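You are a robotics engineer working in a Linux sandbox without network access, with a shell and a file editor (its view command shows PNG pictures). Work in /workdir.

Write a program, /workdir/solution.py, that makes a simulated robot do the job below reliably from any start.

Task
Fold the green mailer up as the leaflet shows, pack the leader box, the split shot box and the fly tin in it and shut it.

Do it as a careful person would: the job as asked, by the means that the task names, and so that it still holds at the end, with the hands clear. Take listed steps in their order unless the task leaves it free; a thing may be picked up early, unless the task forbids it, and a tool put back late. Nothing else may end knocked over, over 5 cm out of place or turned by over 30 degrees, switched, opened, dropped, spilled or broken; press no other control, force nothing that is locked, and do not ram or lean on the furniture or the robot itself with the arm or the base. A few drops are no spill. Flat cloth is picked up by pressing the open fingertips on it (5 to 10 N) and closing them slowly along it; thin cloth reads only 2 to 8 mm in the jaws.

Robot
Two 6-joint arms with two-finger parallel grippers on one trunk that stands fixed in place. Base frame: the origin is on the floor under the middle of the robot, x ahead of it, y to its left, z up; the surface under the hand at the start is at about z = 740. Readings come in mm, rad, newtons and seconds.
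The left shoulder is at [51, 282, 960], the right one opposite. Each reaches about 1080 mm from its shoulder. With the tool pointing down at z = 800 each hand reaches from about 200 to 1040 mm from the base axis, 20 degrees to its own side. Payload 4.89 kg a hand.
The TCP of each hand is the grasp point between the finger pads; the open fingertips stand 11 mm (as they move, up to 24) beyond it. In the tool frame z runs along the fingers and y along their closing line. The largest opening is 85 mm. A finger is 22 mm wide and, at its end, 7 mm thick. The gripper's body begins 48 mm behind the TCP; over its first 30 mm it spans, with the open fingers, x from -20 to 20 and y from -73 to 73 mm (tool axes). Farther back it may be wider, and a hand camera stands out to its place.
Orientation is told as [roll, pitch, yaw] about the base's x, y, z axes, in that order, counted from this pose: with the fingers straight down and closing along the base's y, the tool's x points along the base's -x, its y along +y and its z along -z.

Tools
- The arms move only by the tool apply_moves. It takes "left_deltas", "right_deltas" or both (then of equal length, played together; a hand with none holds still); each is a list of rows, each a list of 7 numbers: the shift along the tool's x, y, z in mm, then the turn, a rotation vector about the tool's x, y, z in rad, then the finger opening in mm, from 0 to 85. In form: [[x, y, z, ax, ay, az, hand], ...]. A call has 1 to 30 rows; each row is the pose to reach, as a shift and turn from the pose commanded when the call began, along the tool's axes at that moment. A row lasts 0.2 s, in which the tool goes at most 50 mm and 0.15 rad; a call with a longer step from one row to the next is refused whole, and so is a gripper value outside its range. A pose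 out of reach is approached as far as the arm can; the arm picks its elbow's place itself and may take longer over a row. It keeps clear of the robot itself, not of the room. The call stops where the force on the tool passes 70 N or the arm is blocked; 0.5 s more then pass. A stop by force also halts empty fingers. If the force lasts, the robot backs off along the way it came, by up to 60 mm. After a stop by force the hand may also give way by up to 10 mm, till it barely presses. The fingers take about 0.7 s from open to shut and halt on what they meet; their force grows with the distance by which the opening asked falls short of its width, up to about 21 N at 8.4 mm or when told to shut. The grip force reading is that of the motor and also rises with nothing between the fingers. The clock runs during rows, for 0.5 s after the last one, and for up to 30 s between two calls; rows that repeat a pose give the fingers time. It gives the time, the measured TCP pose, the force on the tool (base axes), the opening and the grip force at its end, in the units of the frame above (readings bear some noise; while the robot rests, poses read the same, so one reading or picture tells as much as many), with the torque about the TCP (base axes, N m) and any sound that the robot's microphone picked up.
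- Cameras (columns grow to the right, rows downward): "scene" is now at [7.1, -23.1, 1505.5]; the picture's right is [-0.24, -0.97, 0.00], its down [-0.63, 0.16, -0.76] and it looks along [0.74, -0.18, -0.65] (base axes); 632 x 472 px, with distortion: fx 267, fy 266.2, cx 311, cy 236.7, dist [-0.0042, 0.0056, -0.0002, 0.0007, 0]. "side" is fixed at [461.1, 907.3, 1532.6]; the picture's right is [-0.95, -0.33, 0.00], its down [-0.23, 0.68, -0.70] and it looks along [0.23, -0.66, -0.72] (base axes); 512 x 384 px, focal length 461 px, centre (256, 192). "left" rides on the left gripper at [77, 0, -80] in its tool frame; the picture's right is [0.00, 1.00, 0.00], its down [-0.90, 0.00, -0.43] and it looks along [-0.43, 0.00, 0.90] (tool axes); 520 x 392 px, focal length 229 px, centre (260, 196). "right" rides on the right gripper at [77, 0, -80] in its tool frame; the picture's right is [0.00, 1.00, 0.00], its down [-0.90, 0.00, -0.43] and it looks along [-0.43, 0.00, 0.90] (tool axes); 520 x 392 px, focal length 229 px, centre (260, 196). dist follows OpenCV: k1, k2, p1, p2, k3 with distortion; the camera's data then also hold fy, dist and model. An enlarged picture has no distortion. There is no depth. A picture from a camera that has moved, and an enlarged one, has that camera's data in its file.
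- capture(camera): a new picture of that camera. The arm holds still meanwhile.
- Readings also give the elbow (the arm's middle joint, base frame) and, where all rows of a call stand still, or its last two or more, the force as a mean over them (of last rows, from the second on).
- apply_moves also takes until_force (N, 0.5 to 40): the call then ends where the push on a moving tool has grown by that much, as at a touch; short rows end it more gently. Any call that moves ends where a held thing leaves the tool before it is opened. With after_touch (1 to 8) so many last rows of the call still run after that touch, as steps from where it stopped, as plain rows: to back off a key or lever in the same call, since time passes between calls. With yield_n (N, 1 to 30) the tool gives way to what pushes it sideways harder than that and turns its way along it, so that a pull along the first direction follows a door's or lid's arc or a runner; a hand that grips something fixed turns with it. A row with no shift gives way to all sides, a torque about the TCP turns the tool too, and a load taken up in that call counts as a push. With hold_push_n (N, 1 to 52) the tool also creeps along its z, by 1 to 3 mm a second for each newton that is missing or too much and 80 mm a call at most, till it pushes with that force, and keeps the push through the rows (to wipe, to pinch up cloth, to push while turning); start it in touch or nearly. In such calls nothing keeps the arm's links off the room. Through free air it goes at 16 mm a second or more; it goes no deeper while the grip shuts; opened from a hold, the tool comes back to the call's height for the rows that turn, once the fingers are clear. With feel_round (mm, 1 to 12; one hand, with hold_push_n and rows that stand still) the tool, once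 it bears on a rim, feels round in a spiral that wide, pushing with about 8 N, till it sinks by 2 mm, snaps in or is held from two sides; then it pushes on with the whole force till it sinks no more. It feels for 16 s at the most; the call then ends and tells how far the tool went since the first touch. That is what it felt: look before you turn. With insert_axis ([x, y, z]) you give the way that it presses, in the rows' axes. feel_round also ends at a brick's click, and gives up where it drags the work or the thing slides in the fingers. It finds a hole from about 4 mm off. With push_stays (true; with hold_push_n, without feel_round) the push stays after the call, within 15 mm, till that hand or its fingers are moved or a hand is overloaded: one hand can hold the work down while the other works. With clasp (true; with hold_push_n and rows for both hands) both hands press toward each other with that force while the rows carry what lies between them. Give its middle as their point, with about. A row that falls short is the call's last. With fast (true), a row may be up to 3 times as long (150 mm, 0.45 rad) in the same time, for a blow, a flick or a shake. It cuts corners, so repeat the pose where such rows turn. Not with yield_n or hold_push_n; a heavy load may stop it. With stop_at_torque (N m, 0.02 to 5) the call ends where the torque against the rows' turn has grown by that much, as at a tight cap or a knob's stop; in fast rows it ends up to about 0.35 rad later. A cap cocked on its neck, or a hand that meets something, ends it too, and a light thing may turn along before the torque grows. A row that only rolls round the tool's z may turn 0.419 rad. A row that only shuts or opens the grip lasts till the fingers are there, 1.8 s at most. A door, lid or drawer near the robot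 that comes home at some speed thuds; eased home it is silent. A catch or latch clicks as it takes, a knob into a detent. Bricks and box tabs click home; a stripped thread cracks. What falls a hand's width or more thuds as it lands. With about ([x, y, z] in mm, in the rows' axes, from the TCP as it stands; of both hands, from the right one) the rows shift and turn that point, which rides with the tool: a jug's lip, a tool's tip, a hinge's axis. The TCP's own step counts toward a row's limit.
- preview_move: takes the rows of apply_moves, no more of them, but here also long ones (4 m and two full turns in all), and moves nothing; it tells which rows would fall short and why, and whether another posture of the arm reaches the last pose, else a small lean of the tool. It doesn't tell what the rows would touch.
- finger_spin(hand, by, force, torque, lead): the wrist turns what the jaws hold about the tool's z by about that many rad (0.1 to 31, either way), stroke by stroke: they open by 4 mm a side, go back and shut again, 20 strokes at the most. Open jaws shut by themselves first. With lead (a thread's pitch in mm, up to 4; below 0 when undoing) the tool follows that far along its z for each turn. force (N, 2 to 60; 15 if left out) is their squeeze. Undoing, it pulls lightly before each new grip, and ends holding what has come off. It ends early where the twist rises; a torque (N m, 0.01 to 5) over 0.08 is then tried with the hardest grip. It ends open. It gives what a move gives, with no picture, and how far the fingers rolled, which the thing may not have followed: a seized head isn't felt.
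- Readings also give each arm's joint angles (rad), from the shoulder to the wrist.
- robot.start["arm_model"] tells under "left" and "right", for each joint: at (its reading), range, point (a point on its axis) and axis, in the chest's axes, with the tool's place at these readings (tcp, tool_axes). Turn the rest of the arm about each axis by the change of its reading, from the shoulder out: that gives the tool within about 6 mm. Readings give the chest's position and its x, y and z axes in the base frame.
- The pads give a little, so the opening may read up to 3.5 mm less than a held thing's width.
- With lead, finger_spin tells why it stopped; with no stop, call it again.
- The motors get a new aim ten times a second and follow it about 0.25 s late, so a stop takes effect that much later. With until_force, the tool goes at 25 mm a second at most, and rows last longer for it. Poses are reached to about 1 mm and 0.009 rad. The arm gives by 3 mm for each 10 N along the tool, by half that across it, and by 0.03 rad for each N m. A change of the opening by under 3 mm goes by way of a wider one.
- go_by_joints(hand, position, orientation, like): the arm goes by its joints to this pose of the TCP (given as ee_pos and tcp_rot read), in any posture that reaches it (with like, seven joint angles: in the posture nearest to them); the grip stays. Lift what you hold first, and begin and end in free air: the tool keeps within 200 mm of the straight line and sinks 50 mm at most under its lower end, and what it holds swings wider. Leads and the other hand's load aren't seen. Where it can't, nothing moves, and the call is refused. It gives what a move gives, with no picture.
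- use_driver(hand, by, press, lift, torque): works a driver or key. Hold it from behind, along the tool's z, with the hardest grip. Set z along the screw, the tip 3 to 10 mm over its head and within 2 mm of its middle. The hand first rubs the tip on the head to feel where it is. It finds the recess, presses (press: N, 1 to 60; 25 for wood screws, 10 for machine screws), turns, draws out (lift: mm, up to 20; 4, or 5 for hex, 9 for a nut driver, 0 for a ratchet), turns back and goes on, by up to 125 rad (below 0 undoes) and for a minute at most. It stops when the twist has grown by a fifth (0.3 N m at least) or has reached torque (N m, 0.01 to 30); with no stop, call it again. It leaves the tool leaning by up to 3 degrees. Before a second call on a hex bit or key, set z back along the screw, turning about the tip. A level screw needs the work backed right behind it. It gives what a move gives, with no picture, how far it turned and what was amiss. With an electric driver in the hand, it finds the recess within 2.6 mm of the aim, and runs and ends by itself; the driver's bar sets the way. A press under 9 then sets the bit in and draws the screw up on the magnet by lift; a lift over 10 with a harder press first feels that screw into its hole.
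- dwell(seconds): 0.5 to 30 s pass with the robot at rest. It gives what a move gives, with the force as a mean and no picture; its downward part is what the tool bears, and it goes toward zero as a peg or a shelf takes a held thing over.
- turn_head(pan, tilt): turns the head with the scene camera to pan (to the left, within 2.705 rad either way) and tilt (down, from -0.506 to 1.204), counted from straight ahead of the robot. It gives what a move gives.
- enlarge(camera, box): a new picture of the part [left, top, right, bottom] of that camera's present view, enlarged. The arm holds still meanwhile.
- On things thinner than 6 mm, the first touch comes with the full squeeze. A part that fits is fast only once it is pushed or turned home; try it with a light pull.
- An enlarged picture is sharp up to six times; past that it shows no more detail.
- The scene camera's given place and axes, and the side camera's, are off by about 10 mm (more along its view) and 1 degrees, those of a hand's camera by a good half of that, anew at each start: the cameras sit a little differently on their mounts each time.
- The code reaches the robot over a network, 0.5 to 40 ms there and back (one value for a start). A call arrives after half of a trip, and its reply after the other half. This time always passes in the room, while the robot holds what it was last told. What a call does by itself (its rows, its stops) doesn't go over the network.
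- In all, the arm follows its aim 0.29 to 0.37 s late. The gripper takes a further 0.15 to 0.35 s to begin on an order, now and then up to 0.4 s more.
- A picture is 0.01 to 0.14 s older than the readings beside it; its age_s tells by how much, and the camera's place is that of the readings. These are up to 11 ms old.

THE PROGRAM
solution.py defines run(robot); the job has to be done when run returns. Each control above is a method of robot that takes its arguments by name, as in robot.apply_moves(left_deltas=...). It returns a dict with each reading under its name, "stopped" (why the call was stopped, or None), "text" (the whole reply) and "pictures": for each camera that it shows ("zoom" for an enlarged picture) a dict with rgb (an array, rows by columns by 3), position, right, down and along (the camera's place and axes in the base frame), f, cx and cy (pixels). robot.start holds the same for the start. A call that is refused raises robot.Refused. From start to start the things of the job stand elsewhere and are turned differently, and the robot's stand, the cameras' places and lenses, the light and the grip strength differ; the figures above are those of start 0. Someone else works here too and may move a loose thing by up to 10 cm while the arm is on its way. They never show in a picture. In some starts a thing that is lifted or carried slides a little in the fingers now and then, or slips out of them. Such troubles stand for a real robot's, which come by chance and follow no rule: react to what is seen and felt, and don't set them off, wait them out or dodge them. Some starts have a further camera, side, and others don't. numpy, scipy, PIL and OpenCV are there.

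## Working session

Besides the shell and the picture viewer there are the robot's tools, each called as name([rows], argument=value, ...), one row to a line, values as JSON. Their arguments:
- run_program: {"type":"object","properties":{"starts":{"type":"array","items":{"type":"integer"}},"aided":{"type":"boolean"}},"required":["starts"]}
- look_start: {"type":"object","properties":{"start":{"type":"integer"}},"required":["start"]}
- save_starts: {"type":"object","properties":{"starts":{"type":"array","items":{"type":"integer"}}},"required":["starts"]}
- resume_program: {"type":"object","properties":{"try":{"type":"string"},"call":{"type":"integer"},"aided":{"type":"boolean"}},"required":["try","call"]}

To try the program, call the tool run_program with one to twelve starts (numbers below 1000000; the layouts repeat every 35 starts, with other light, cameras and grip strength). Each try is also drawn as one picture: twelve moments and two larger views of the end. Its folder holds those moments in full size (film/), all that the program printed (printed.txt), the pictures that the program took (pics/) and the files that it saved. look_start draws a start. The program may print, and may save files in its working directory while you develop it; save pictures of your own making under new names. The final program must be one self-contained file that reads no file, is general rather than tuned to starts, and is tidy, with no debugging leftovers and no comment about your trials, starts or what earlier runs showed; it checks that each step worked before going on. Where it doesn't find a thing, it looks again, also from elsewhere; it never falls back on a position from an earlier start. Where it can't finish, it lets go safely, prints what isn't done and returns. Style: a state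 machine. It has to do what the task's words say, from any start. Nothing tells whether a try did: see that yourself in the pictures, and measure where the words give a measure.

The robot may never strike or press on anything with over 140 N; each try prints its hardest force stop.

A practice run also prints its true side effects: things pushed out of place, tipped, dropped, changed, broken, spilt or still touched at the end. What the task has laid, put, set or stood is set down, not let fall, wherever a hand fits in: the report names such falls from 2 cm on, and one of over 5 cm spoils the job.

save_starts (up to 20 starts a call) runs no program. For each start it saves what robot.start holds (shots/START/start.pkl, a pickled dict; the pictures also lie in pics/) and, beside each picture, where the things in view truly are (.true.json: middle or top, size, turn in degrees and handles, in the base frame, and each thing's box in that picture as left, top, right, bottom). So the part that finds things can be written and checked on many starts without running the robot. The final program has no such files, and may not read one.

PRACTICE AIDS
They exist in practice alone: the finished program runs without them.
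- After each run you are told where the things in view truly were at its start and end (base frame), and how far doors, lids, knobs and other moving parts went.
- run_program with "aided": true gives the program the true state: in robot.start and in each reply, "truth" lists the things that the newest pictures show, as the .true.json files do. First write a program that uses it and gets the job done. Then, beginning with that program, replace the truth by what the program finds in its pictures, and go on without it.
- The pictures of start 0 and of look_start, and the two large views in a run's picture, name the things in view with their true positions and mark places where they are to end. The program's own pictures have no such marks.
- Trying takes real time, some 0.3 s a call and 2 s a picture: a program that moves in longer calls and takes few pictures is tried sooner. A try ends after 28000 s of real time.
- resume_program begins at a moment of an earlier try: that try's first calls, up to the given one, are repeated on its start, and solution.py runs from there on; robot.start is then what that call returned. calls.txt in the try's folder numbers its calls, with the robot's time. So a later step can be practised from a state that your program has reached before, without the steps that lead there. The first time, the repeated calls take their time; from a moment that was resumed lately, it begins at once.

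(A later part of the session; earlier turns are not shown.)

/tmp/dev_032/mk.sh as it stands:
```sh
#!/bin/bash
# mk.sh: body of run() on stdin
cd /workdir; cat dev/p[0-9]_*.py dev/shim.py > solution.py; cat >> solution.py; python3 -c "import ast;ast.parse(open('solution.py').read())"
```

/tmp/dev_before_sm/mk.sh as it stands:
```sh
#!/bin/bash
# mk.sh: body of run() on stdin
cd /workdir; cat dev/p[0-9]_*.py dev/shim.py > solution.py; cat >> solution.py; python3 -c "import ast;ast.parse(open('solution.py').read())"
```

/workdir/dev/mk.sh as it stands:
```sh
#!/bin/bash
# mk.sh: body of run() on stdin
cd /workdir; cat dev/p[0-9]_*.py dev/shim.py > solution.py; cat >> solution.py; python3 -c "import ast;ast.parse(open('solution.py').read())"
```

```bash
cd /workdir; sed -n 330,812p dev/p4_job.py
```

```text
        self.go({hand: [raised(a) for a in steps(91, 48, 10)]})
        self.go({hand: [raised(48, 30)] * 2 + [raised(48, 30, 45)]})
        self.let_up(HAND[-s])
        self.confirm({outer: 47, inner: 23}, 15)

    def crease_top(self, hand):
        s, outer, top = SIDE[hand], hand + " outer wall", hand + " wall top"

        def on_top(wall, slope, ahead, force=0.0, off=0.0):
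            """The fingers' flat end lies across the crease at the head of the outer wall."""
            c, sin = cos_sin(slope)
            normal, across = vec(s * c, 0, sin), vec(-s * sin, 0, c)
            axes = aim(normal - 0.15 * Y, -across)
            crease = carry(panel_frames({outer: wall})[outer], PANELS[top].hinge - 10 * Y)
            tip = crease + (CARD / 2 + off + reach_toward(axes, -normal)) * normal + ahead * across
            return pressing(Pose(tip, axes, 0), -force * normal)

        self.hold_base(hand, on_top(35, 48, -8, off=75))
        self.go({hand: [on_top(35, 48, -8, off=15)] + [on_top(a, 48, -8) for a in steps(35, 85, 8)] + [on_top(88, 40, 3)]})
        self.go({hand: [on_top(90, 35, 3, 8)] + [on_top(90, a, 3, 17) for a in steps(30, 98, 4)]})
        self.hands.wait(8)
        self.go({hand: [on_top(90, 95, 3, off=5), on_top(90, 80, 0, off=70)]}, step=10)
        self.go({hand: [aside(hand)]})
        self.let_up(HAND[-s])
        self.confirm({top: 53}, 18, {outer: 51, hand + " inner wall": 26})

    def lock_side(self, hand):
        """Rolls the inner wall over the ears between the jaws, then presses its tab home."""
        s, clicks = SIDE[hand], self.hands.clicks
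        face = PANELS["right outer wall"].hinge[0] + CARD / 2

        def astride(out, height, lean, gap):
            """The outer finger's tip so far outside the upright wall; the other finger reaches over it."""
            c, sin = cos_sin(lean)
            return Pose(vec(s * (face + out - gap / 2 * c), 0, height + gap / 2 * sin), aim((s * sin, -0.5, c), -Y), gap)

        def centred(height, gap):
            return shifted(astride(0, height, 0, 10), gap=gap)

        self.hold_base(hand, astride(75, 130, 10, 60))
        self.go({hand: [astride(75, 45, 35, 60)]})
        self.go({hand: [astride(0, 48, 35, 60)] + [astride(0, 48, lean, 40 + lean * 4 / 7) for lean in steps(35, 0, 5)]}, step=10)
        for _ in range(3):
            self.go({hand: [astride(0, 18, 0, 36)]}, step=5)
            self.hands.wait(4)
            # Rising while the jaws close lifts the tab over the base, on which it would jam.
            self.go({hand: [astride(0, np.interp(gap, [8, 24], [29, 18]), 0, gap) for gap in steps(36, 8, 3.5)]})
            self.go({hand: [centred(29, 0)] * 2})
            if self.hands.gap(hand) < 12:
                break
        self.go({hand: [centred(20, 0)]}, step=3)
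        self.hands.wait(2)
        # Sliding down with a lighter squeeze strokes the tab into the mouth of its slot.
        self.go({hand: [centred(height, 6) for height in (20, 20, 10)]}, step=2)
        self.go({hand: [centred(height, 24) for height in (10, 10, 10, 85)]})
        top = Pose(vec(s * 96, -8, 65.5), aim((0, -0.1, 1), s * X), 0)
        self.go({hand: [shifted(top, 20 * Z)] * 2})
        self.go({hand: [pressing(top, -22 * Z)]}, step=4)
        self.hands.wait(1)
        seated = self.hands.clicks > clicks or self.really_at(hand).tip[2] < top.tip[2] + 0.6
        self.go({hand: [shifted(top, 20 * Z)]}, step=10)
        self.go({hand: [aside(hand)]})
        self.let_up(HAND[-s])
        self.confirm(side_angles(hand, 90, 92, 87), 15)
        if not seated:
            raise Failure("the tab has not clicked into its slot")

    def steady(self, hand):
        """Stands two fingertips on the top of that hand's side wall."""
        s = SIDE[hand]
        axes = aim((0.36 * s, 0, 1), s * X)
        pose = Pose(vec(s * 98.2, -17, 66) + 5 * axes[:, 0], axes, 50)
        self.travel({hand: shifted(pose, 10 * Z)})
        self.go({hand: [pressing(pose, -30 * Z)]}, step=5)

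    def unsteady(self, hand):
        self.go({hand: [shifted(self.really_at(hand), 12 * Z, self.at(hand).gap)]}, step=8)
        self.go({hand: [shifted(self.at(hand), (SIDE[hand] * 40, -20, 30))]})

    def fold_wing(self, hand):
        """A wing has to lean in a little, so that it goes down between the side wall and the things."""
        s, name = SIDE[hand], hand + " lid wing"
        farthest = 156 if self.angles[name] < 80 else 163

        def pushing(a):
            wrist = blend(a, [0, 70, 150], [(1.2 * s, 0.1, 1), (s, -0.5, 1), (0.4 * s, -1.1, 1)])
            lid = np.interp(a, [0, 30, 150], [0, 4, 84 - self.angles["back wall"]])
            return touching(self.bent({name: a, "lid": lid}), name, (s * 128, 172), aim(wrist, -Y))

        self.steady(HAND[-s])
        self.go({hand: [shifted(pushing(-35), (s * 70, -60, 0)), shifted(pushing(-35), s * 60 * X), pushing(-35)]})
        self.go({hand: [pushing(a) for a in steps(-35, farthest, 8)]})
        self.hands.wait(9)
        self.go({hand: [pushing(a) for a in steps(farthest, 65, 12)] + [aside(hand)]})
        self.unsteady(HAND[-s])
        self.confirm({name: 95}, 4.5)

    def on_lid(self, name, spot, lid, flap):
        return carry(panel_frames(self.bent({"lid": lid, "tuck flap": flap}))[name], (*spot, 0))

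    def fold_flap(self, hand):
        s, name = SIDE[hand], "tuck flap"
        sag, first = 90 - self.angles["back wall"], self.angles[name]

        def pinching(flap, gap, back=0.0):
            grip = Pose(vec(s * 10, 250 + back, CARD / 2), aim(Y, s * X), gap)
            return placed(panel_frames(self.bent({"lid": -flap / 16, name: flap}))[name], grip)

        def pushing(flap, lean, gap):
            return spanning(hand, self.on_lid(name, (s * 10, 250), -5, flap), -1, lean, gap)

        self.steady(HAND[-s])
        self.travel({hand: pinching(first, 50, 40)}, height=245)
        self.go({hand: [pinching(first, 50)]}, step=12)
        self.go({hand: [pinching(first, gap) for gap in (30, 15, 0, 0, 0)]})
        self.go({hand: [pinching(a, 0) for a in steps(first, 80, 5)]})
        self.hands.wait(4)
        self.go({hand: [pushing(80, 75 - sag, gap) for gap in steps(3, 50, 6)]})
        self.go({hand: [pushing(80, lean, 50) for lean in steps(75 - sag, 30, 6)] + [pushing(a, 30, 50) for a in steps(80, 120, 6)]})
        self.hands.wait(6)
        self.go({hand: [pushing(a, 30, 50) for a in steps(120, 45, 10)] + [shifted(pushing(45, 30, 50), 40 * Z)]})
        self.go({hand: [lookout(hand)]})
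        self.unsteady(HAND[-s])
        self.confirm({name: 65}, 17)

    def shut_lid(self, hand):
        s = SIDE[hand]
        first = 180 - self.angles["back wall"] - self.angles["lid"]
        force = 12 if first > 16 else 25

        def spot(name, v, slope, flap):
            wall = np.interp(slope, [50, 85], [90, self.angles["back wall"]])
            return carry(panel_frames({"back wall": wall, "lid": 180 - wall - slope, "tuck flap": flap})[name], (s * 10, v, 0))

        def tucking(slope, flap, slack=1.0):
            """The near finger holds the flap in while the far one lies against the lid."""
            lean = np.interp(slope, [24, 60], [26, 0])
            near, far = spot("tuck flap", 245, slope, flap), spot("lid", 200, slope, flap)
            c, sin = cos_sin(slope)
            return spanning(hand, near, 1, lean, (far - near) @ (0, sin, c) / cos_sin(slope + lean)[1] + slack)

        def closing(slope, lean=4, gap=66):
            return spanning(hand, spot("lid", np.interp(lean, [4, 24], [176, 168]), slope, 0), -1, lean, gap)

        self.steady(HAND[-s])
        if first > 16:
            self.travel({hand: shifted(tucking(first, 45, 25), 25 * Z)}, height=235)
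            self.go({hand: [tucking(first, a, 25) for a in steps(39, 116, 6)]})
            self.go({hand: [tucking(first, 116, slack) for slack in steps(25, 1, 6)] + [tucking(a, 116) for a in steps(first, 16, 3)]})
            self.go({hand: [closing(16, lean, gap) for lean, gap in ((21, 46), (15, 46), (9, 53))]})
        self.travel({hand: closing(16)}, height=self.at(hand).tip[2])
        self.go({hand: [closing(a) for a in steps(16, 0, 3)] + [pressing(closing(0), -force * Z)]}, step=4)
        self.hands.wait(12)
        down = self.really_at(hand).tip[2] < closing(0).tip[2]
        self.go({hand: [shifted(closing(0), 30 * Z)]}, step=8)
        self.travel({hand: lookout(hand)}, height=230)
        self.unsteady(HAND[-s])
        self.hands.wait(5)
        self.mailer = self.mailer.bent(LID_SPRUNG_BACK)
        self.confirm({"lid": 91, "tuck flap": 88}, 6, {"back wall": 91})
        if not down:
            raise Failure("the lid does not go all the way down")


# ---------------------------------------------------------------- making room and packing

WIDE, TIGHT = 30, -12


def grip(name, slack):
    """The pose for holding a thing that stands on the table, in its frame."""
    return shifted(standing(0, -4, aim((0, -0.29, 1), -Y), 0, THINGS[name].grip), gap=THINGS[name].width + slack)


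def intrusion(points):
    """How far, along u and v, points in the mailer have to move to be out of the way of the wings and the flap."""
    return lack(points[:, :2].min(axis=0), (-80.5, -43)) - lack((80.5, 99), points[:, :2].max(axis=0))


class Packer(Folder):
    """The whole job: besides folding, it sets up the workplace and handles the loose things."""

    def __init__(self, robot):
        super().__init__(robot)
        self.goal = self.route = None
        self.things = {}
        self.taken, self.packed = [], set()
        self.astray, self.nudges = None, Counter()

    def find_things(self, view, names):
        edge, end = find_table(view) if self.bench is None else (self.bench.edge, self.bench.end)
        for name in names:
            lying, match = find_thing(view, name, Chart((edge, end), (1060, 620), 2.0))
            if match > 0.82:
                self.things[name] = lying

    def align_head(self, overview):
        """Corrects the head camera's aim by a closer look at the blank with a hand's camera."""
        hand = nearer_hand(self.place[:2, 3])
        self.hands.move({hand: [self.viewpoint(hand, carry(self.place, BLANK_MIDDLE), 400, TOOL_DOWN)]})
        views = [self.view(hand, 90), overview]
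        mailer = fit_edges(locate_mailer(views[0], {})[0] or self.mailer, views[:1], (25, 15, 8, 4, 3))
        rays = [unit(carry(np.linalg.inv(overview.pose) @ guess.place, BLANK_MIDDLE)) for guess in (self.mailer, mailer)]
        self.eyes.mounts["scene"] = frame(cv2.Rodrigues(np.cross(*rays))[0])
        self.mailer = fit_edges(mailer, views, (15, 12, 8, 5, 3, 3), cameras=("scene", hand))
        self.check_cameras(views)

    def check_cameras(self, views):
        if support(self.mailer, views).mean() < 0.55:
            self.eyes.mounts.update({camera: np.eye(4) for camera in CAMERAS})
            self.goal = None
            raise Failure("the views of the blank do not agree")

    def survey(self):
        """Finds the blank, the things and the free room, and names the state that has to come next."""
        for pan in (0, 0.25, -0.25):
            self.eyes.turn_head(pan, 0.85)
            view = self.overview()
            mailer, match = locate_mailer(view, {})
            if match > 0.65:
                break
        else:
            raise Failure("the flat mailer is not to be seen")
        self.mailer = fit_edges(mailer, [view], (15, 8, 4, 3))
        if self.goal is None:
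            self.align_head(view)
        self.find_things(view, THINGS)
        self.bench = Bench(view, self.mailer, self.things)
        self.eyes.bare_table = self.bench.bare
        if self.goal is None:
            self.goal = self.bench.workplace()
        self.route = self.bench.slide_path(self.mailer, self.goal, self.things)
        if self.bench.in_the_way(self.things, self.route):
            return "move a thing out of the way"
        return "slide the blank into place" if travel_of(self.route[0] - self.goal) > 20 else "calibrate the cameras"

    def slide(self):
        """Slides the blank over the table between the fingertips of both hands."""
        def caging(part, play, height):
            return {hand: [self.local(Pose(vec(*tip, TABLE_Z + height), TOOL_DOWN, 0)) for tip in nook_tips(part, nook, play)]
                    for hand, nook in zip(HANDS, cage)}

        cage, stations = self.bench.stroke(self.route)
        if len(stations) < 2:
            raise Failure("the blank lies out of reach")
        self.go(caging(stations[:1], 14, 100))
        self.go(caging(stations[:1], 14, 12))
        self.go(caging(stations[:1], 14, -2), step=6)
        self.go(caging(stations, 1.5, -2), step=7)
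        self.go(caging(stations[-1:], 8, 4), step=6)
        self.go(caging(stations[-1:], 8, 100))

    def calibrate(self):
        """Finds how the cameras sit on their mounts from views of the flat blank."""
        self.go_home()
        views = [self.view("scene")]
        for hand, s in SIDE.items():
            for axes in (aim(Z, (s, 0.1, 0)), lookout(hand).axes, aim((0, -0.3, 1), -Y), aim((0.2 * s, 0, 1), (-s, -0.1, 0))):
                self.go({hand: [self.viewpoint(hand, BLANK_MIDDLE, 330, axes)] * 3})
                views.append(self.view(hand))
            self.go_home()
        self.mailer = fit_edges(self.mailer, views, (20, 12, 8, 5, 3, 3, 2), cameras=CAMERAS)
        self.check_cameras(views)

    def check_blank(self):
        self.observe({"front wall": 60})
        if self.angles["front wall"] < 20 and travel_of(station_of(self.mailer) - self.goal) > 50:
            self.folded = {}
            return SURVEY
        return None

    def locate(self, name):
        """Looks for a thing on the table with the head, and failing that with the hands."""
        self.things.pop(name, None)
        self.find_things(self.overview(), [name])
        for x, y in ((600, -350), (600, 350), (820, -250), (820, 250), (550, 0)):
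            if name not in self.things:
                hand = nearer_hand((x, y))
                self.hands.move({hand: [self.viewpoint(hand, vec(x, y, TABLE_Z), 460, TOOL_DOWN)]})
                self.find_things(self.eyes.view(hand, widened((x, y, TABLE_Z), 250)), [name])
                self.go_home()
        if name not in self.things:
            raise Failure(f"the {name} is not to be found")

    def grasp(self, hand, name):
        """The frame of a thing, with its y away from the hand's camera, that suits best for taking it off the table."""
        thing = THINGS[name]
        obstacles = np.vstack([self.mailer.rim(slice(None), RIM_POINT)]
                              + [thing_outline(*other) for other in self.things.items() if other[0] != name])
        ways = [self.things[name] @ frame(turn(Z, a)) for a in range(90, 450, 180 if thing.length > thing.width else 10)]
        return min(ways, key=lambda way: self.bench.awkwardness(hand, placed(way, grip(name, WIDE)), obstacles))

    def look_closely(self, hand, name, margin):
        """Finds a thing anew with a hand's camera. Tells how far it is from where it was thought to be."""
        middle = self.things[name][:3, 3]
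        view = self.eyes.view(hand, widened(middle + 9 * Z, margin))
        chart = Chart(middle[:2] - margin, middle[:2] + margin, 1.0)
        lying, match = best_match(find_thing(view, name, chart, floor) for floor in (0, -7, 7))
        if match < 0.7:
            return np.inf
        self.things[name] = lying
        return np.linalg.norm(lying[:3, 3] - middle)

    def reach_for(self, name):
        """Brings a hand down over a thing, looking on the way whether it is still there."""
        def hovering(height):
            return {hand: shifted(self.local(placed(self.grasp(hand, name), grip(name, WIDE))), height * Z)}

        for _ in range(5):
            if name not in self.things:
                self.locate(name)
            hand = nearer_hand(self.things[name][:2, 3])
            spot = carry(np.linalg.inv(self.place), self.things[name][:3, 3])[:2]
            if self.folded and (abs(spot) < (180, 130)).all():
                del self.things[name]
                self.drag(hand, spot, vec(SIDE[hand] * 230 - spot[0], 0))
                continue
            self.travel(hovering(95))
            shift = self.look_closely(hand, name, 160)
            if shift < 25:
                self.travel(hovering(30), height=0)
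                if self.look_closely(hand, name, 70) < 10:
                    return hand
            elif np.isinf(shift):
                del self.things[name]
        raise Failure(f"the {name} is not where it was seen")

    def pick_up(self, name):
        hand = self.reach_for(name)
        way = self.grasp(hand, name)
        grips = [self.local(placed(way, grip(name, slack))) for slack in (WIDE, 10, 0, TIGHT, TIGHT)]
        self.travel({hand: shifted(grips[0], 30 * Z)}, height=0)
        self.go({hand: grips}, step=10)
        self.hands.load = Load(hand, name, grips[-1])
        del self.things[name]
        self.go({hand: [shifted(grips[-1], 23 * Z)]}, step=10)
        return hand

    def set_down(self, hand, pose, opening):
        self.go({hand: [shifted(pose, 20 * Z)]}, step=10)
        self.lower(hand, pose)
        self.hands.load = None
        self.go({hand: [shifted(self.at(hand), gap=pose.gap + opening)] * 3})

    def drag(self, hand, spot, by):
        """Presses a fingertip on a thing that cannot be grasped where it lies, and draws it along."""
        axes = aim((0, -0.15 - np.clip(spot[1], -20, 20) / 200, 1), -Y)
        self.travel({hand: Pose(vec(*spot, 85), axes, 0)})
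        self.lower(hand, Pose(vec(*spot, 10), axes, 0))
        touch = pressing(shifted(self.really_at(hand), gap=0), -6 * Z)
        self.go({hand: [touch, shifted(touch, (*by, 0))]}, step=4)
        self.go({hand: [shifted(self.really_at(hand), 90 * Z, 0)]}, step=15)

    def park(self):
        name = self.bench.in_the_way(self.things, self.route)[0]
        spot = self.bench.parking_spot(name, self.things, self.route)
        hand = self.pick_up(name)
        laid = self.local(placed(spot, grip(name, TIGHT)))
        self.go({hand: [shifted(laid, 23 * Z)]}, step=25)
        self.set_down(hand, laid, 30)
        self.go({hand: [shifted(self.at(hand), 100 * Z)]})
        self.things[name] = spot @ frame(turn(Z, 90))

    def look_inside(self):
        """Points, in the mailer's frame, of each thing seen in it: its outline, or a patch if it does not lie flat."""
        self.observe({})
        self.travel({"right": Pose(vec(0, 70, 245), aim(Z, -Y), 85)})
        floor = carry(self.place, [(-88, -48, 20), (88, -48, 20), (88, 48, 20), (-88, 48, 20)])
        view = self.eyes.view("right", widened(floor, 20))
        self.travel({"right": lookout("right")})
        chart = Chart(self.place[:2, 3] - 115, self.place[:2, 3] + 115, 1.0)
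        unexplained, seen = chart.cover([floor]), {}
        for name in self.taken:
            lying, match = best_match(find_thing(view, name, chart, CARD + under) for under in (0, 17))
            colour = cv2.blur(sample(np.float32(thing_colour(view, name)), chart.pixels(view, 20)), (7, 7))
            coloured = patches(unexplained & (colour > 0.4), 500)
            if match > 0.9 and within(floor[:, :2], lying[None, :2, 3])[0]:
                seen[name] = thing_outline(name, lying)
            elif coloured:
                seen[name] = chart.points(20)[coloured[0]]
            else:
                continue
            unexplained &= ~chart.cover([cv2.convexHull(np.float32(seen[name][:, :2]))[:, 0]])
        return {name: carry(np.linalg.inv(self.place), points) for name, points in seen.items()}

    def check_packing(self):
        """Names the state that has to come next, unless all things lie in the mailer as they should."""
        seen = self.look_inside()
        self.packed |= set(seen)
        for name, points in seen.items():
            if intrusion(points).any() and self.nudges[name] < 4:
                self.nudges[name] += 1
                self.astray = points
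                return "nudge a packed thing"
        return next(("pack the " + name for name in THINGS if name not in self.packed), None)

    def nudge(self):
        spot, needed = np.clip(self.astray[:, :2].mean(axis=0), (-60, -18), (60, 18)), intrusion(self.astray)
        s = np.sign(spot[0])
        self.steady(HAND[-s])
        self.drag(HAND[s], spot, 2 * needed + 8 * np.sign(needed))
        self.unsteady(HAND[-s])

    def pack(self, name):
        """Lays a thing in its berth, tilted so that the hand keeps clear of the side wall."""
        thing = THINGS[name]
        edge = vec(-thing.high_side * thing.width / 2, 0, 0)
        tilt = turn(Y, -17 * thing.high_side)
        laid = placed(frame(tilt, vec(*thing.berth, CARD + 0.5) + edge - tilt @ edge), grip(name, TIGHT))
        back = -laid.axes[:, 2] * (1, 0.3, 1)
        if name not in self.taken:
            self.taken.append(name)
        hand = self.pick_up(name)
        self.travel({hand: Pose(vec(SIDE[hand] * 250, -40, 100), laid.axes, laid.gap)}, height=25)
        self.travel({hand: shifted(laid, 20 * Z + 70 * back)})
        self.set_down(hand, laid, 18)
        self.go({hand: [shifted(self.at(hand), by) for by in (10 * Z, 10 * Z + 85 * back)]}, step=12)

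    def recover(self):
        """Clears the hands after a failure and looks at what has become of the mailer."""
        self.let_go()
        if self.folded:
            self.observe({})


# ---------------------------------------------------------------- the state machine

State = namedtuple("State", "action argument then otherwise", defaults=(None, None, None))
SURVEY, CHECK_PACKING = "survey the table", "check the packing"

# Unless a state or its action names another, the one below follows it, and after a failure it is tried again.
STATES = {
    SURVEY: State(Packer.survey),
    "move a thing out of the way": State(Packer.park, then=SURVEY, otherwise=SURVEY),
    "slide the blank into place": State(Packer.slide, then=SURVEY, otherwise=SURVEY),
    "calibrate the cameras": State(Packer.calibrate, otherwise=SURVEY),
    "check where the blank lies": State(Packer.check_blank),
    "raise the front wall": State(Packer.raise_front_wall, otherwise="check where the blank lies"),
    "raise the back wall": State(Packer.raise_back_wall),
    "fold the right ears in": State(Packer.fold_ears, "right"),
    "fold the left ears in": State(Packer.fold_ears, "left"),
    "straighten the walls": State(Packer.straighten_walls),
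    "raise the right side": State(Packer.raise_side, "right"),
    "crease the top of the right side": State(Packer.crease_top, "right"),
    "lock the right side": State(Packer.lock_side, "right"),
    "raise the left side": State(Packer.raise_side, "left"),
    "crease the top of the left side": State(Packer.crease_top, "left"),
    "lock the left side": State(Packer.lock_side, "left"),
    **{"pack the " + name: State(Packer.pack, name, then=CHECK_PACKING, otherwise=CHECK_PACKING) for name in THINGS},
    "nudge a packed thing": State(Packer.nudge, then=CHECK_PACKING, otherwise=CHECK_PACKING),
    CHECK_PACKING: State(Packer.check_packing),
    "fold the right lid wing": State(Packer.fold_wing, "right"),
    "fold the left lid wing": State(Packer.fold_wing, "left"),
    "fold the tuck flap": State(Packer.fold_flap, "left"),
    "shut the lid": State(Packer.shut_lid, "left"),
    "take the hands away": State(Packer.go_home),
}
MOST_FAILURES, MOST_VISITS = 6, 24


def run(robot):
    job, names = Packer(robot), list(STATES)
    visits, failures = Counter(), Counter()
    name, failed = SURVEY, False
    while name:
        state = STATES[name]
        visits[name] += 1
        if failures[name] >= MOST_FAILURES or visits[name] > MOST_VISITS:
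            job.let_go()
            job.go_home()
            unpacked = [thing for thing in THINGS if thing not in job.packed]
            print(f"Not done: {name}, and the steps after it. Not packed: {', '.join(unpacked) or 'nothing'}.")
            return
        try:
            if failed:
                job.recover()
            chosen = state.action(job, state.argument) if state.argument else state.action(job)
            name, failed = chosen or state.then or dict(zip(names, names[1:])).get(name), False
        except (Failure, robot.Refused) as trouble:
            print(f"Could not {name}: {trouble}.")
            failures[name] += 1
            name, failed = state.otherwise or name, True
    print("The mailer is folded, packed and shut.")
```

```bash
cd /workdir; cat dev/shim.py; cat dev/sum.sh; ls runs | tail -30
```

```text
# ================= dev shim
import time
T0=time.time(); LOG=open('log.txt','w')
np.set_printoptions(precision=1, suppress=True, linewidth=200)
def log(*a): print(*a,file=LOG,flush=True)
SHORT={'front wall':'F','back wall':'B','lid':'lid','tuck flap':'T'}
def short(n): return SHORT.get(n,''.join(w[0] for w in n.split()))
def truth_angles(r): return {t['name'].replace('green mailer ',''):t['now'] for t in r.get('truth',[]) if 'now' in t}
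def true_things(r): return {t['name']:table_frame(*t['centre'][:2],t['yaw']) for t in r.get('truth',[]) if t['name'] in THINGS}
class DevRobot:
    def __init__(s,robot): s.r=robot; s.start=robot.start; s.Refused=robot.Refused; s.n=0; s.job=None; s.prev={}; s.last=robot.start; s.pl=true_place(robot.start,np.eye(4)); s.ang=truth_angles(robot.start); s.th=true_things(robot.start)
    def __getattr__(s,name):
        def f(**kw):
            r=getattr(s.r,name)(**kw); s.n+=1
            if 'truth' in r: s.last=r; s.ang.update(truth_angles(r)); s.pl=true_place(r,s.pl); s.th.update(true_things(r))
            if name in('apply_moves','dwell') and s.job is not None and VERBOSE:
                inv=np.linalg.inv(s.pl); out=[]
                for h in HANDS:
                    A=Rotation.from_euler('xyz',r[h+'_tcp_rot']).as_matrix()@TOOL_DOWN
                    tip=carry(inv,vec(*r[h+'_ee_pos'])+tip_length(r[h+'_finger_gap'])*A[:,2]); F=inv[:3,:3]@vec(*r[h+'_ft_force'])
                    if h+'_deltas' in kw: out.append(f"{h[0].upper()}({tip[0]:.0f},{tip[1]:.0f},{tip[2]:.1f})g{r[h+'_finger_gap']:.0f}")
                    if np.linalg.norm(F)>2 and (h+'_deltas' in kw or np.linalg.norm(F-s.prev.get(h,0))>5): s.prev[h]=F; out.append(f"f{h[0].upper()}({F[0]:.0f},{F[1]:.0f},{F[2]:.0f})")
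                extra=[l.replace('; the commanded pose is now the measured one','').replace('the held thing left the tool','HELD')[:90] for l in r['text'].split('\n') if not re.match(r'(time|left_|right_|chest|head pan|stops so far|(left|right) joints allow)',l)]
                log(f" {s.n} t{r['time']:.0f}",*out,'|',s.changes(r),*extra)
            elif 'truth' in r and VERBOSE:
                c=s.changes(r)
                if c: log(f' {s.n} {name} |',c)
            return r
        return f
    def changes(s,r):
        o={short(n):round(a) for n,a in truth_angles(r).items()}
        for t in r.get('truth',[]):
            if t['name']=='green mailer': o['M']=(*map(int,t['centre'][:2]),int(t['yaw']),t['tilt'])
            elif 'foot_top_z' in t and 'leaflet' not in t['name']:
                p=carry(np.linalg.inv(s.pl),t['centre'])
                if t['name'] in THINGS: o[t['name'][:3]]=(*map(int,p.round() if abs(p[0])<110 and abs(p[1])<70 else t['centre']),int(t['yaw']),t['tilt'])
        o={k:v for k,v in o.items() if np.abs(np.subtract(v,s.prev.get(k,0))).max()>1}
        c=' '.join(f'{k}={v}'.replace(' ','') for k,v in sorted(o.items())); s.prev.update(o); return c
def true_place(r,old):
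    T={t['name'].replace('green mailer ',''):t for t in r.get('truth',[])}
    if 'green mailer' not in T: return old
    m=T['green mailer']; F=panel_frames(truth_angles(r)); a=[vec(0,0)]; b=[m['centre'][:2]]
    for n,t in T.items():
        if 'pivot' in t and (PANELS[n].parent=='base' or (n.endswith('top') and PANELS[n].parent in T)):
            a.append(carry(F[n],PANELS[n].hinge)[:2]); b.append(t['pivot'][:2])
    a=np.array(a); b=np.array(b); best=min(m['yaw']+np.linspace(-.45,.45,19),key=lambda y:np.var(b-a@turn(Z,y)[:2,:2].T,0).sum()+.1*(y-m['yaw'])**2)
    return table_frame(*(b-a@turn(Z,best)[:2,:2].T).mean(0),best)
VERBOSE=True
import pickle,os,traceback
TAG=['start']; REC=[0]
def perr(m,pl):
    d=np.linalg.inv(pl)@m; return vec(d[0,3],d[1,3],np.degrees(np.arctan2(d[1,0],d[0,0])))
_View=View.__init__
def _keep(s,camera,picture,wood,mounts): _View(s,camera,picture,wood,mounts); s.picture=picture
View.__init__=_keep
_view=Eyes.view
def _rec(s,camera,points):
    v=_view(s,camera,points); R=s.robot; REC[0]+=1
    pic={k:x for k,x in v.picture.items() if k!='rgb'}; pic['png']=cv2.imencode('.png',v.picture['rgb'])[1]; m=R.job.mailer
    pickle.dump(dict(tag=TAG[0],n=R.n,camera=camera,pic=pic,mounts=dict(s.mounts),wood=s.wood[camera],pl=R.pl,ang=dict(R.ang),th=dict(R.th),raw=R.last.get('truth'),belief=m and (m.x,m.y,m.yaw,m.angles),things=dict(R.job.things),hands={h:tuple(s.hands.measured(h)) for h in HANDS}),open(f'v{REC[0]:03d}.pkl','wb'))
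    return v
Eyes.view=_rec

def told(j): 
    R=j.eyes.robot; old=j.__dict__.setdefault('told',{}); aided=bool(R.ang)
    o=[f'{short(k)}={v:.0f}'+(f'/{R.ang.get(k,0):.0f}' if aided and abs(v-R.ang.get(k,0))>4 else '') for k,v in j.angles.items() if abs(v-old.get(k,0))>3.5]
    j.told=dict(j.angles); return [vec(j.mailer.x,j.mailer.y,j.mailer.yaw).round(),perr(j.place,R.pl) if aided else '',*o]
def terr(j,n):
    R=j.eyes.robot
    if n not in R.th or n not in j.things: return j.things[n][:2,3] if n in j.things else None
    e=perr(j.things[n],R.th[n]); e[2]=wrapped(e[2],180)*(n!='fly tin'); return e
def after(name,say):
    f=getattr(Packer,name)
    def g(s,*a,**k):
        r=f(s,*a,**k); log(*say(s,r,*a)); return r
    setattr(Packer,name,g)
after('observe',lambda s,r,e:['>>  saw',f'{support(s.mailer,r).mean():.2f}',*told(s)])
after('look_closely',lambda s,r,h,n,m:['>>  close',n[:3],m,f'{r:.0f}',terr(s,n)])
after('look_inside',lambda s,r:['>>  inside',*[f"{n[:3]}{'' if len(p)==24 else '~'}{p[:,:2].mean(0).round()}"+(str(intrusion(p)) if intrusion(p).any() else '') for n,p in r.items()]])
def save(j,name):
    m=j.mailer; pickle.dump(dict(state=name,mailer=m and (m.x,m.y,m.yaw,m.angles),bench=j.bench and j.bench.__dict__,job={k:getattr(j,k) for k in('goal','route','things','folded','taken','packed','astray','nudges')},
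      eyes={k:v for k,v in j.eyes.__dict__.items() if k not in('robot','hands')},aimed={h:tuple(p) for h,p in j.hands.aimed.items()}),open(f'job{j.eyes.robot.n}.pkl','wb'))
def load(j,path):
    d=pickle.load(open(path,'rb')); j.mailer=d['mailer'] and Mailer(*d['mailer']); j.__dict__.update(d['job']); j.eyes.__dict__.update(d['eyes']); j.hands.aimed={h:Pose(*p) for h,p in d['aimed'].items()}
    if d['bench']: j.bench=Bench.__new__(Bench); j.bench.__dict__.update(d['bench'])
    return d['state']
def wrap(name,f):
    def g(j,*a):
        TAG[0]=name; save(j,name); log('==',name,'call',j.eyes.robot.n)
        if name==STOP: raise Done
        try: r=f(j,*a)
        except Failure as e: log('>> FAIL',name,':',e); raise
        if name==SURVEY: log('>>  survey',*told(j),*[f'{n[0]}{terr(j,n)}' for n in THINGS],'goal',j.goal[:2],len(j.route))
        return r
    return g
class Done(Exception): pass
STOP=RESUME=None
_run=run; _init=Packer.__init__
def _init2(s,robot):
    _init(s,robot); robot.job=s
    if RESUME:
        first=load(s,RESUME); robot.n=int(re.findall(r'job(\d+)',RESUME)[0])+3; old=STATES[SURVEY]
        def jump(j): STATES[SURVEY]=old; return PRE(j) or first
        STATES[SURVEY]=State(jump)
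Packer.__init__=_init2
def PRE(j): pass
def run(robot):
    d=DevRobot(robot)
    if RESUME: d.start=dict(d.start,pictures={c:d.capture(camera=c)['pictures'][c] for c in CAMERAS[::-1]})
    for n,st in STATES.items(): STATES[n]=st._replace(action=wrap(n,st.action))
    try: _run(d); log('>> END',d.last.get('time'))
    except Done: pass
    except Exception: log('>> CRASH',traceback.format_exc())
#!/bin/bash
# sum.sh RUN: failures and ends of each try
for d in /workdir/runs/$1_*; do echo "## $(basename $d) $(grep -c '^==' $d/log.txt) states; last: $(grep '^==' $d/log.txt | tail -1)"; grep -A${A:-0} -E ">> (FAIL|CRASH|END)" $d/log.txt | cut -c1-200; done
041_start70
041_start81
042_start102
042_start37
042_start73
042_start75
042_start77
042_start79
042_start80
042_start84
042_start87
042_start89
043_start80
044_start80
045_start80
046_start80
047_start80
048_start80
049_start80
050_start106
050_start109
050_start111
050_start113
050_start117
050_start120
050_start121
050_start125
050_start126
050_start127
051_start111
```

```bash
cd /workdir; echo | dev/mk.sh; tail -5 solution.py
```

```text
    for n,st in STATES.items(): STATES[n]=st._replace(action=wrap(n,st.action))
    try: _run(d); log('>> END',d.last.get('time'))
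    except Done: pass
    except Exception: log('>> CRASH',traceback.format_exc())
```

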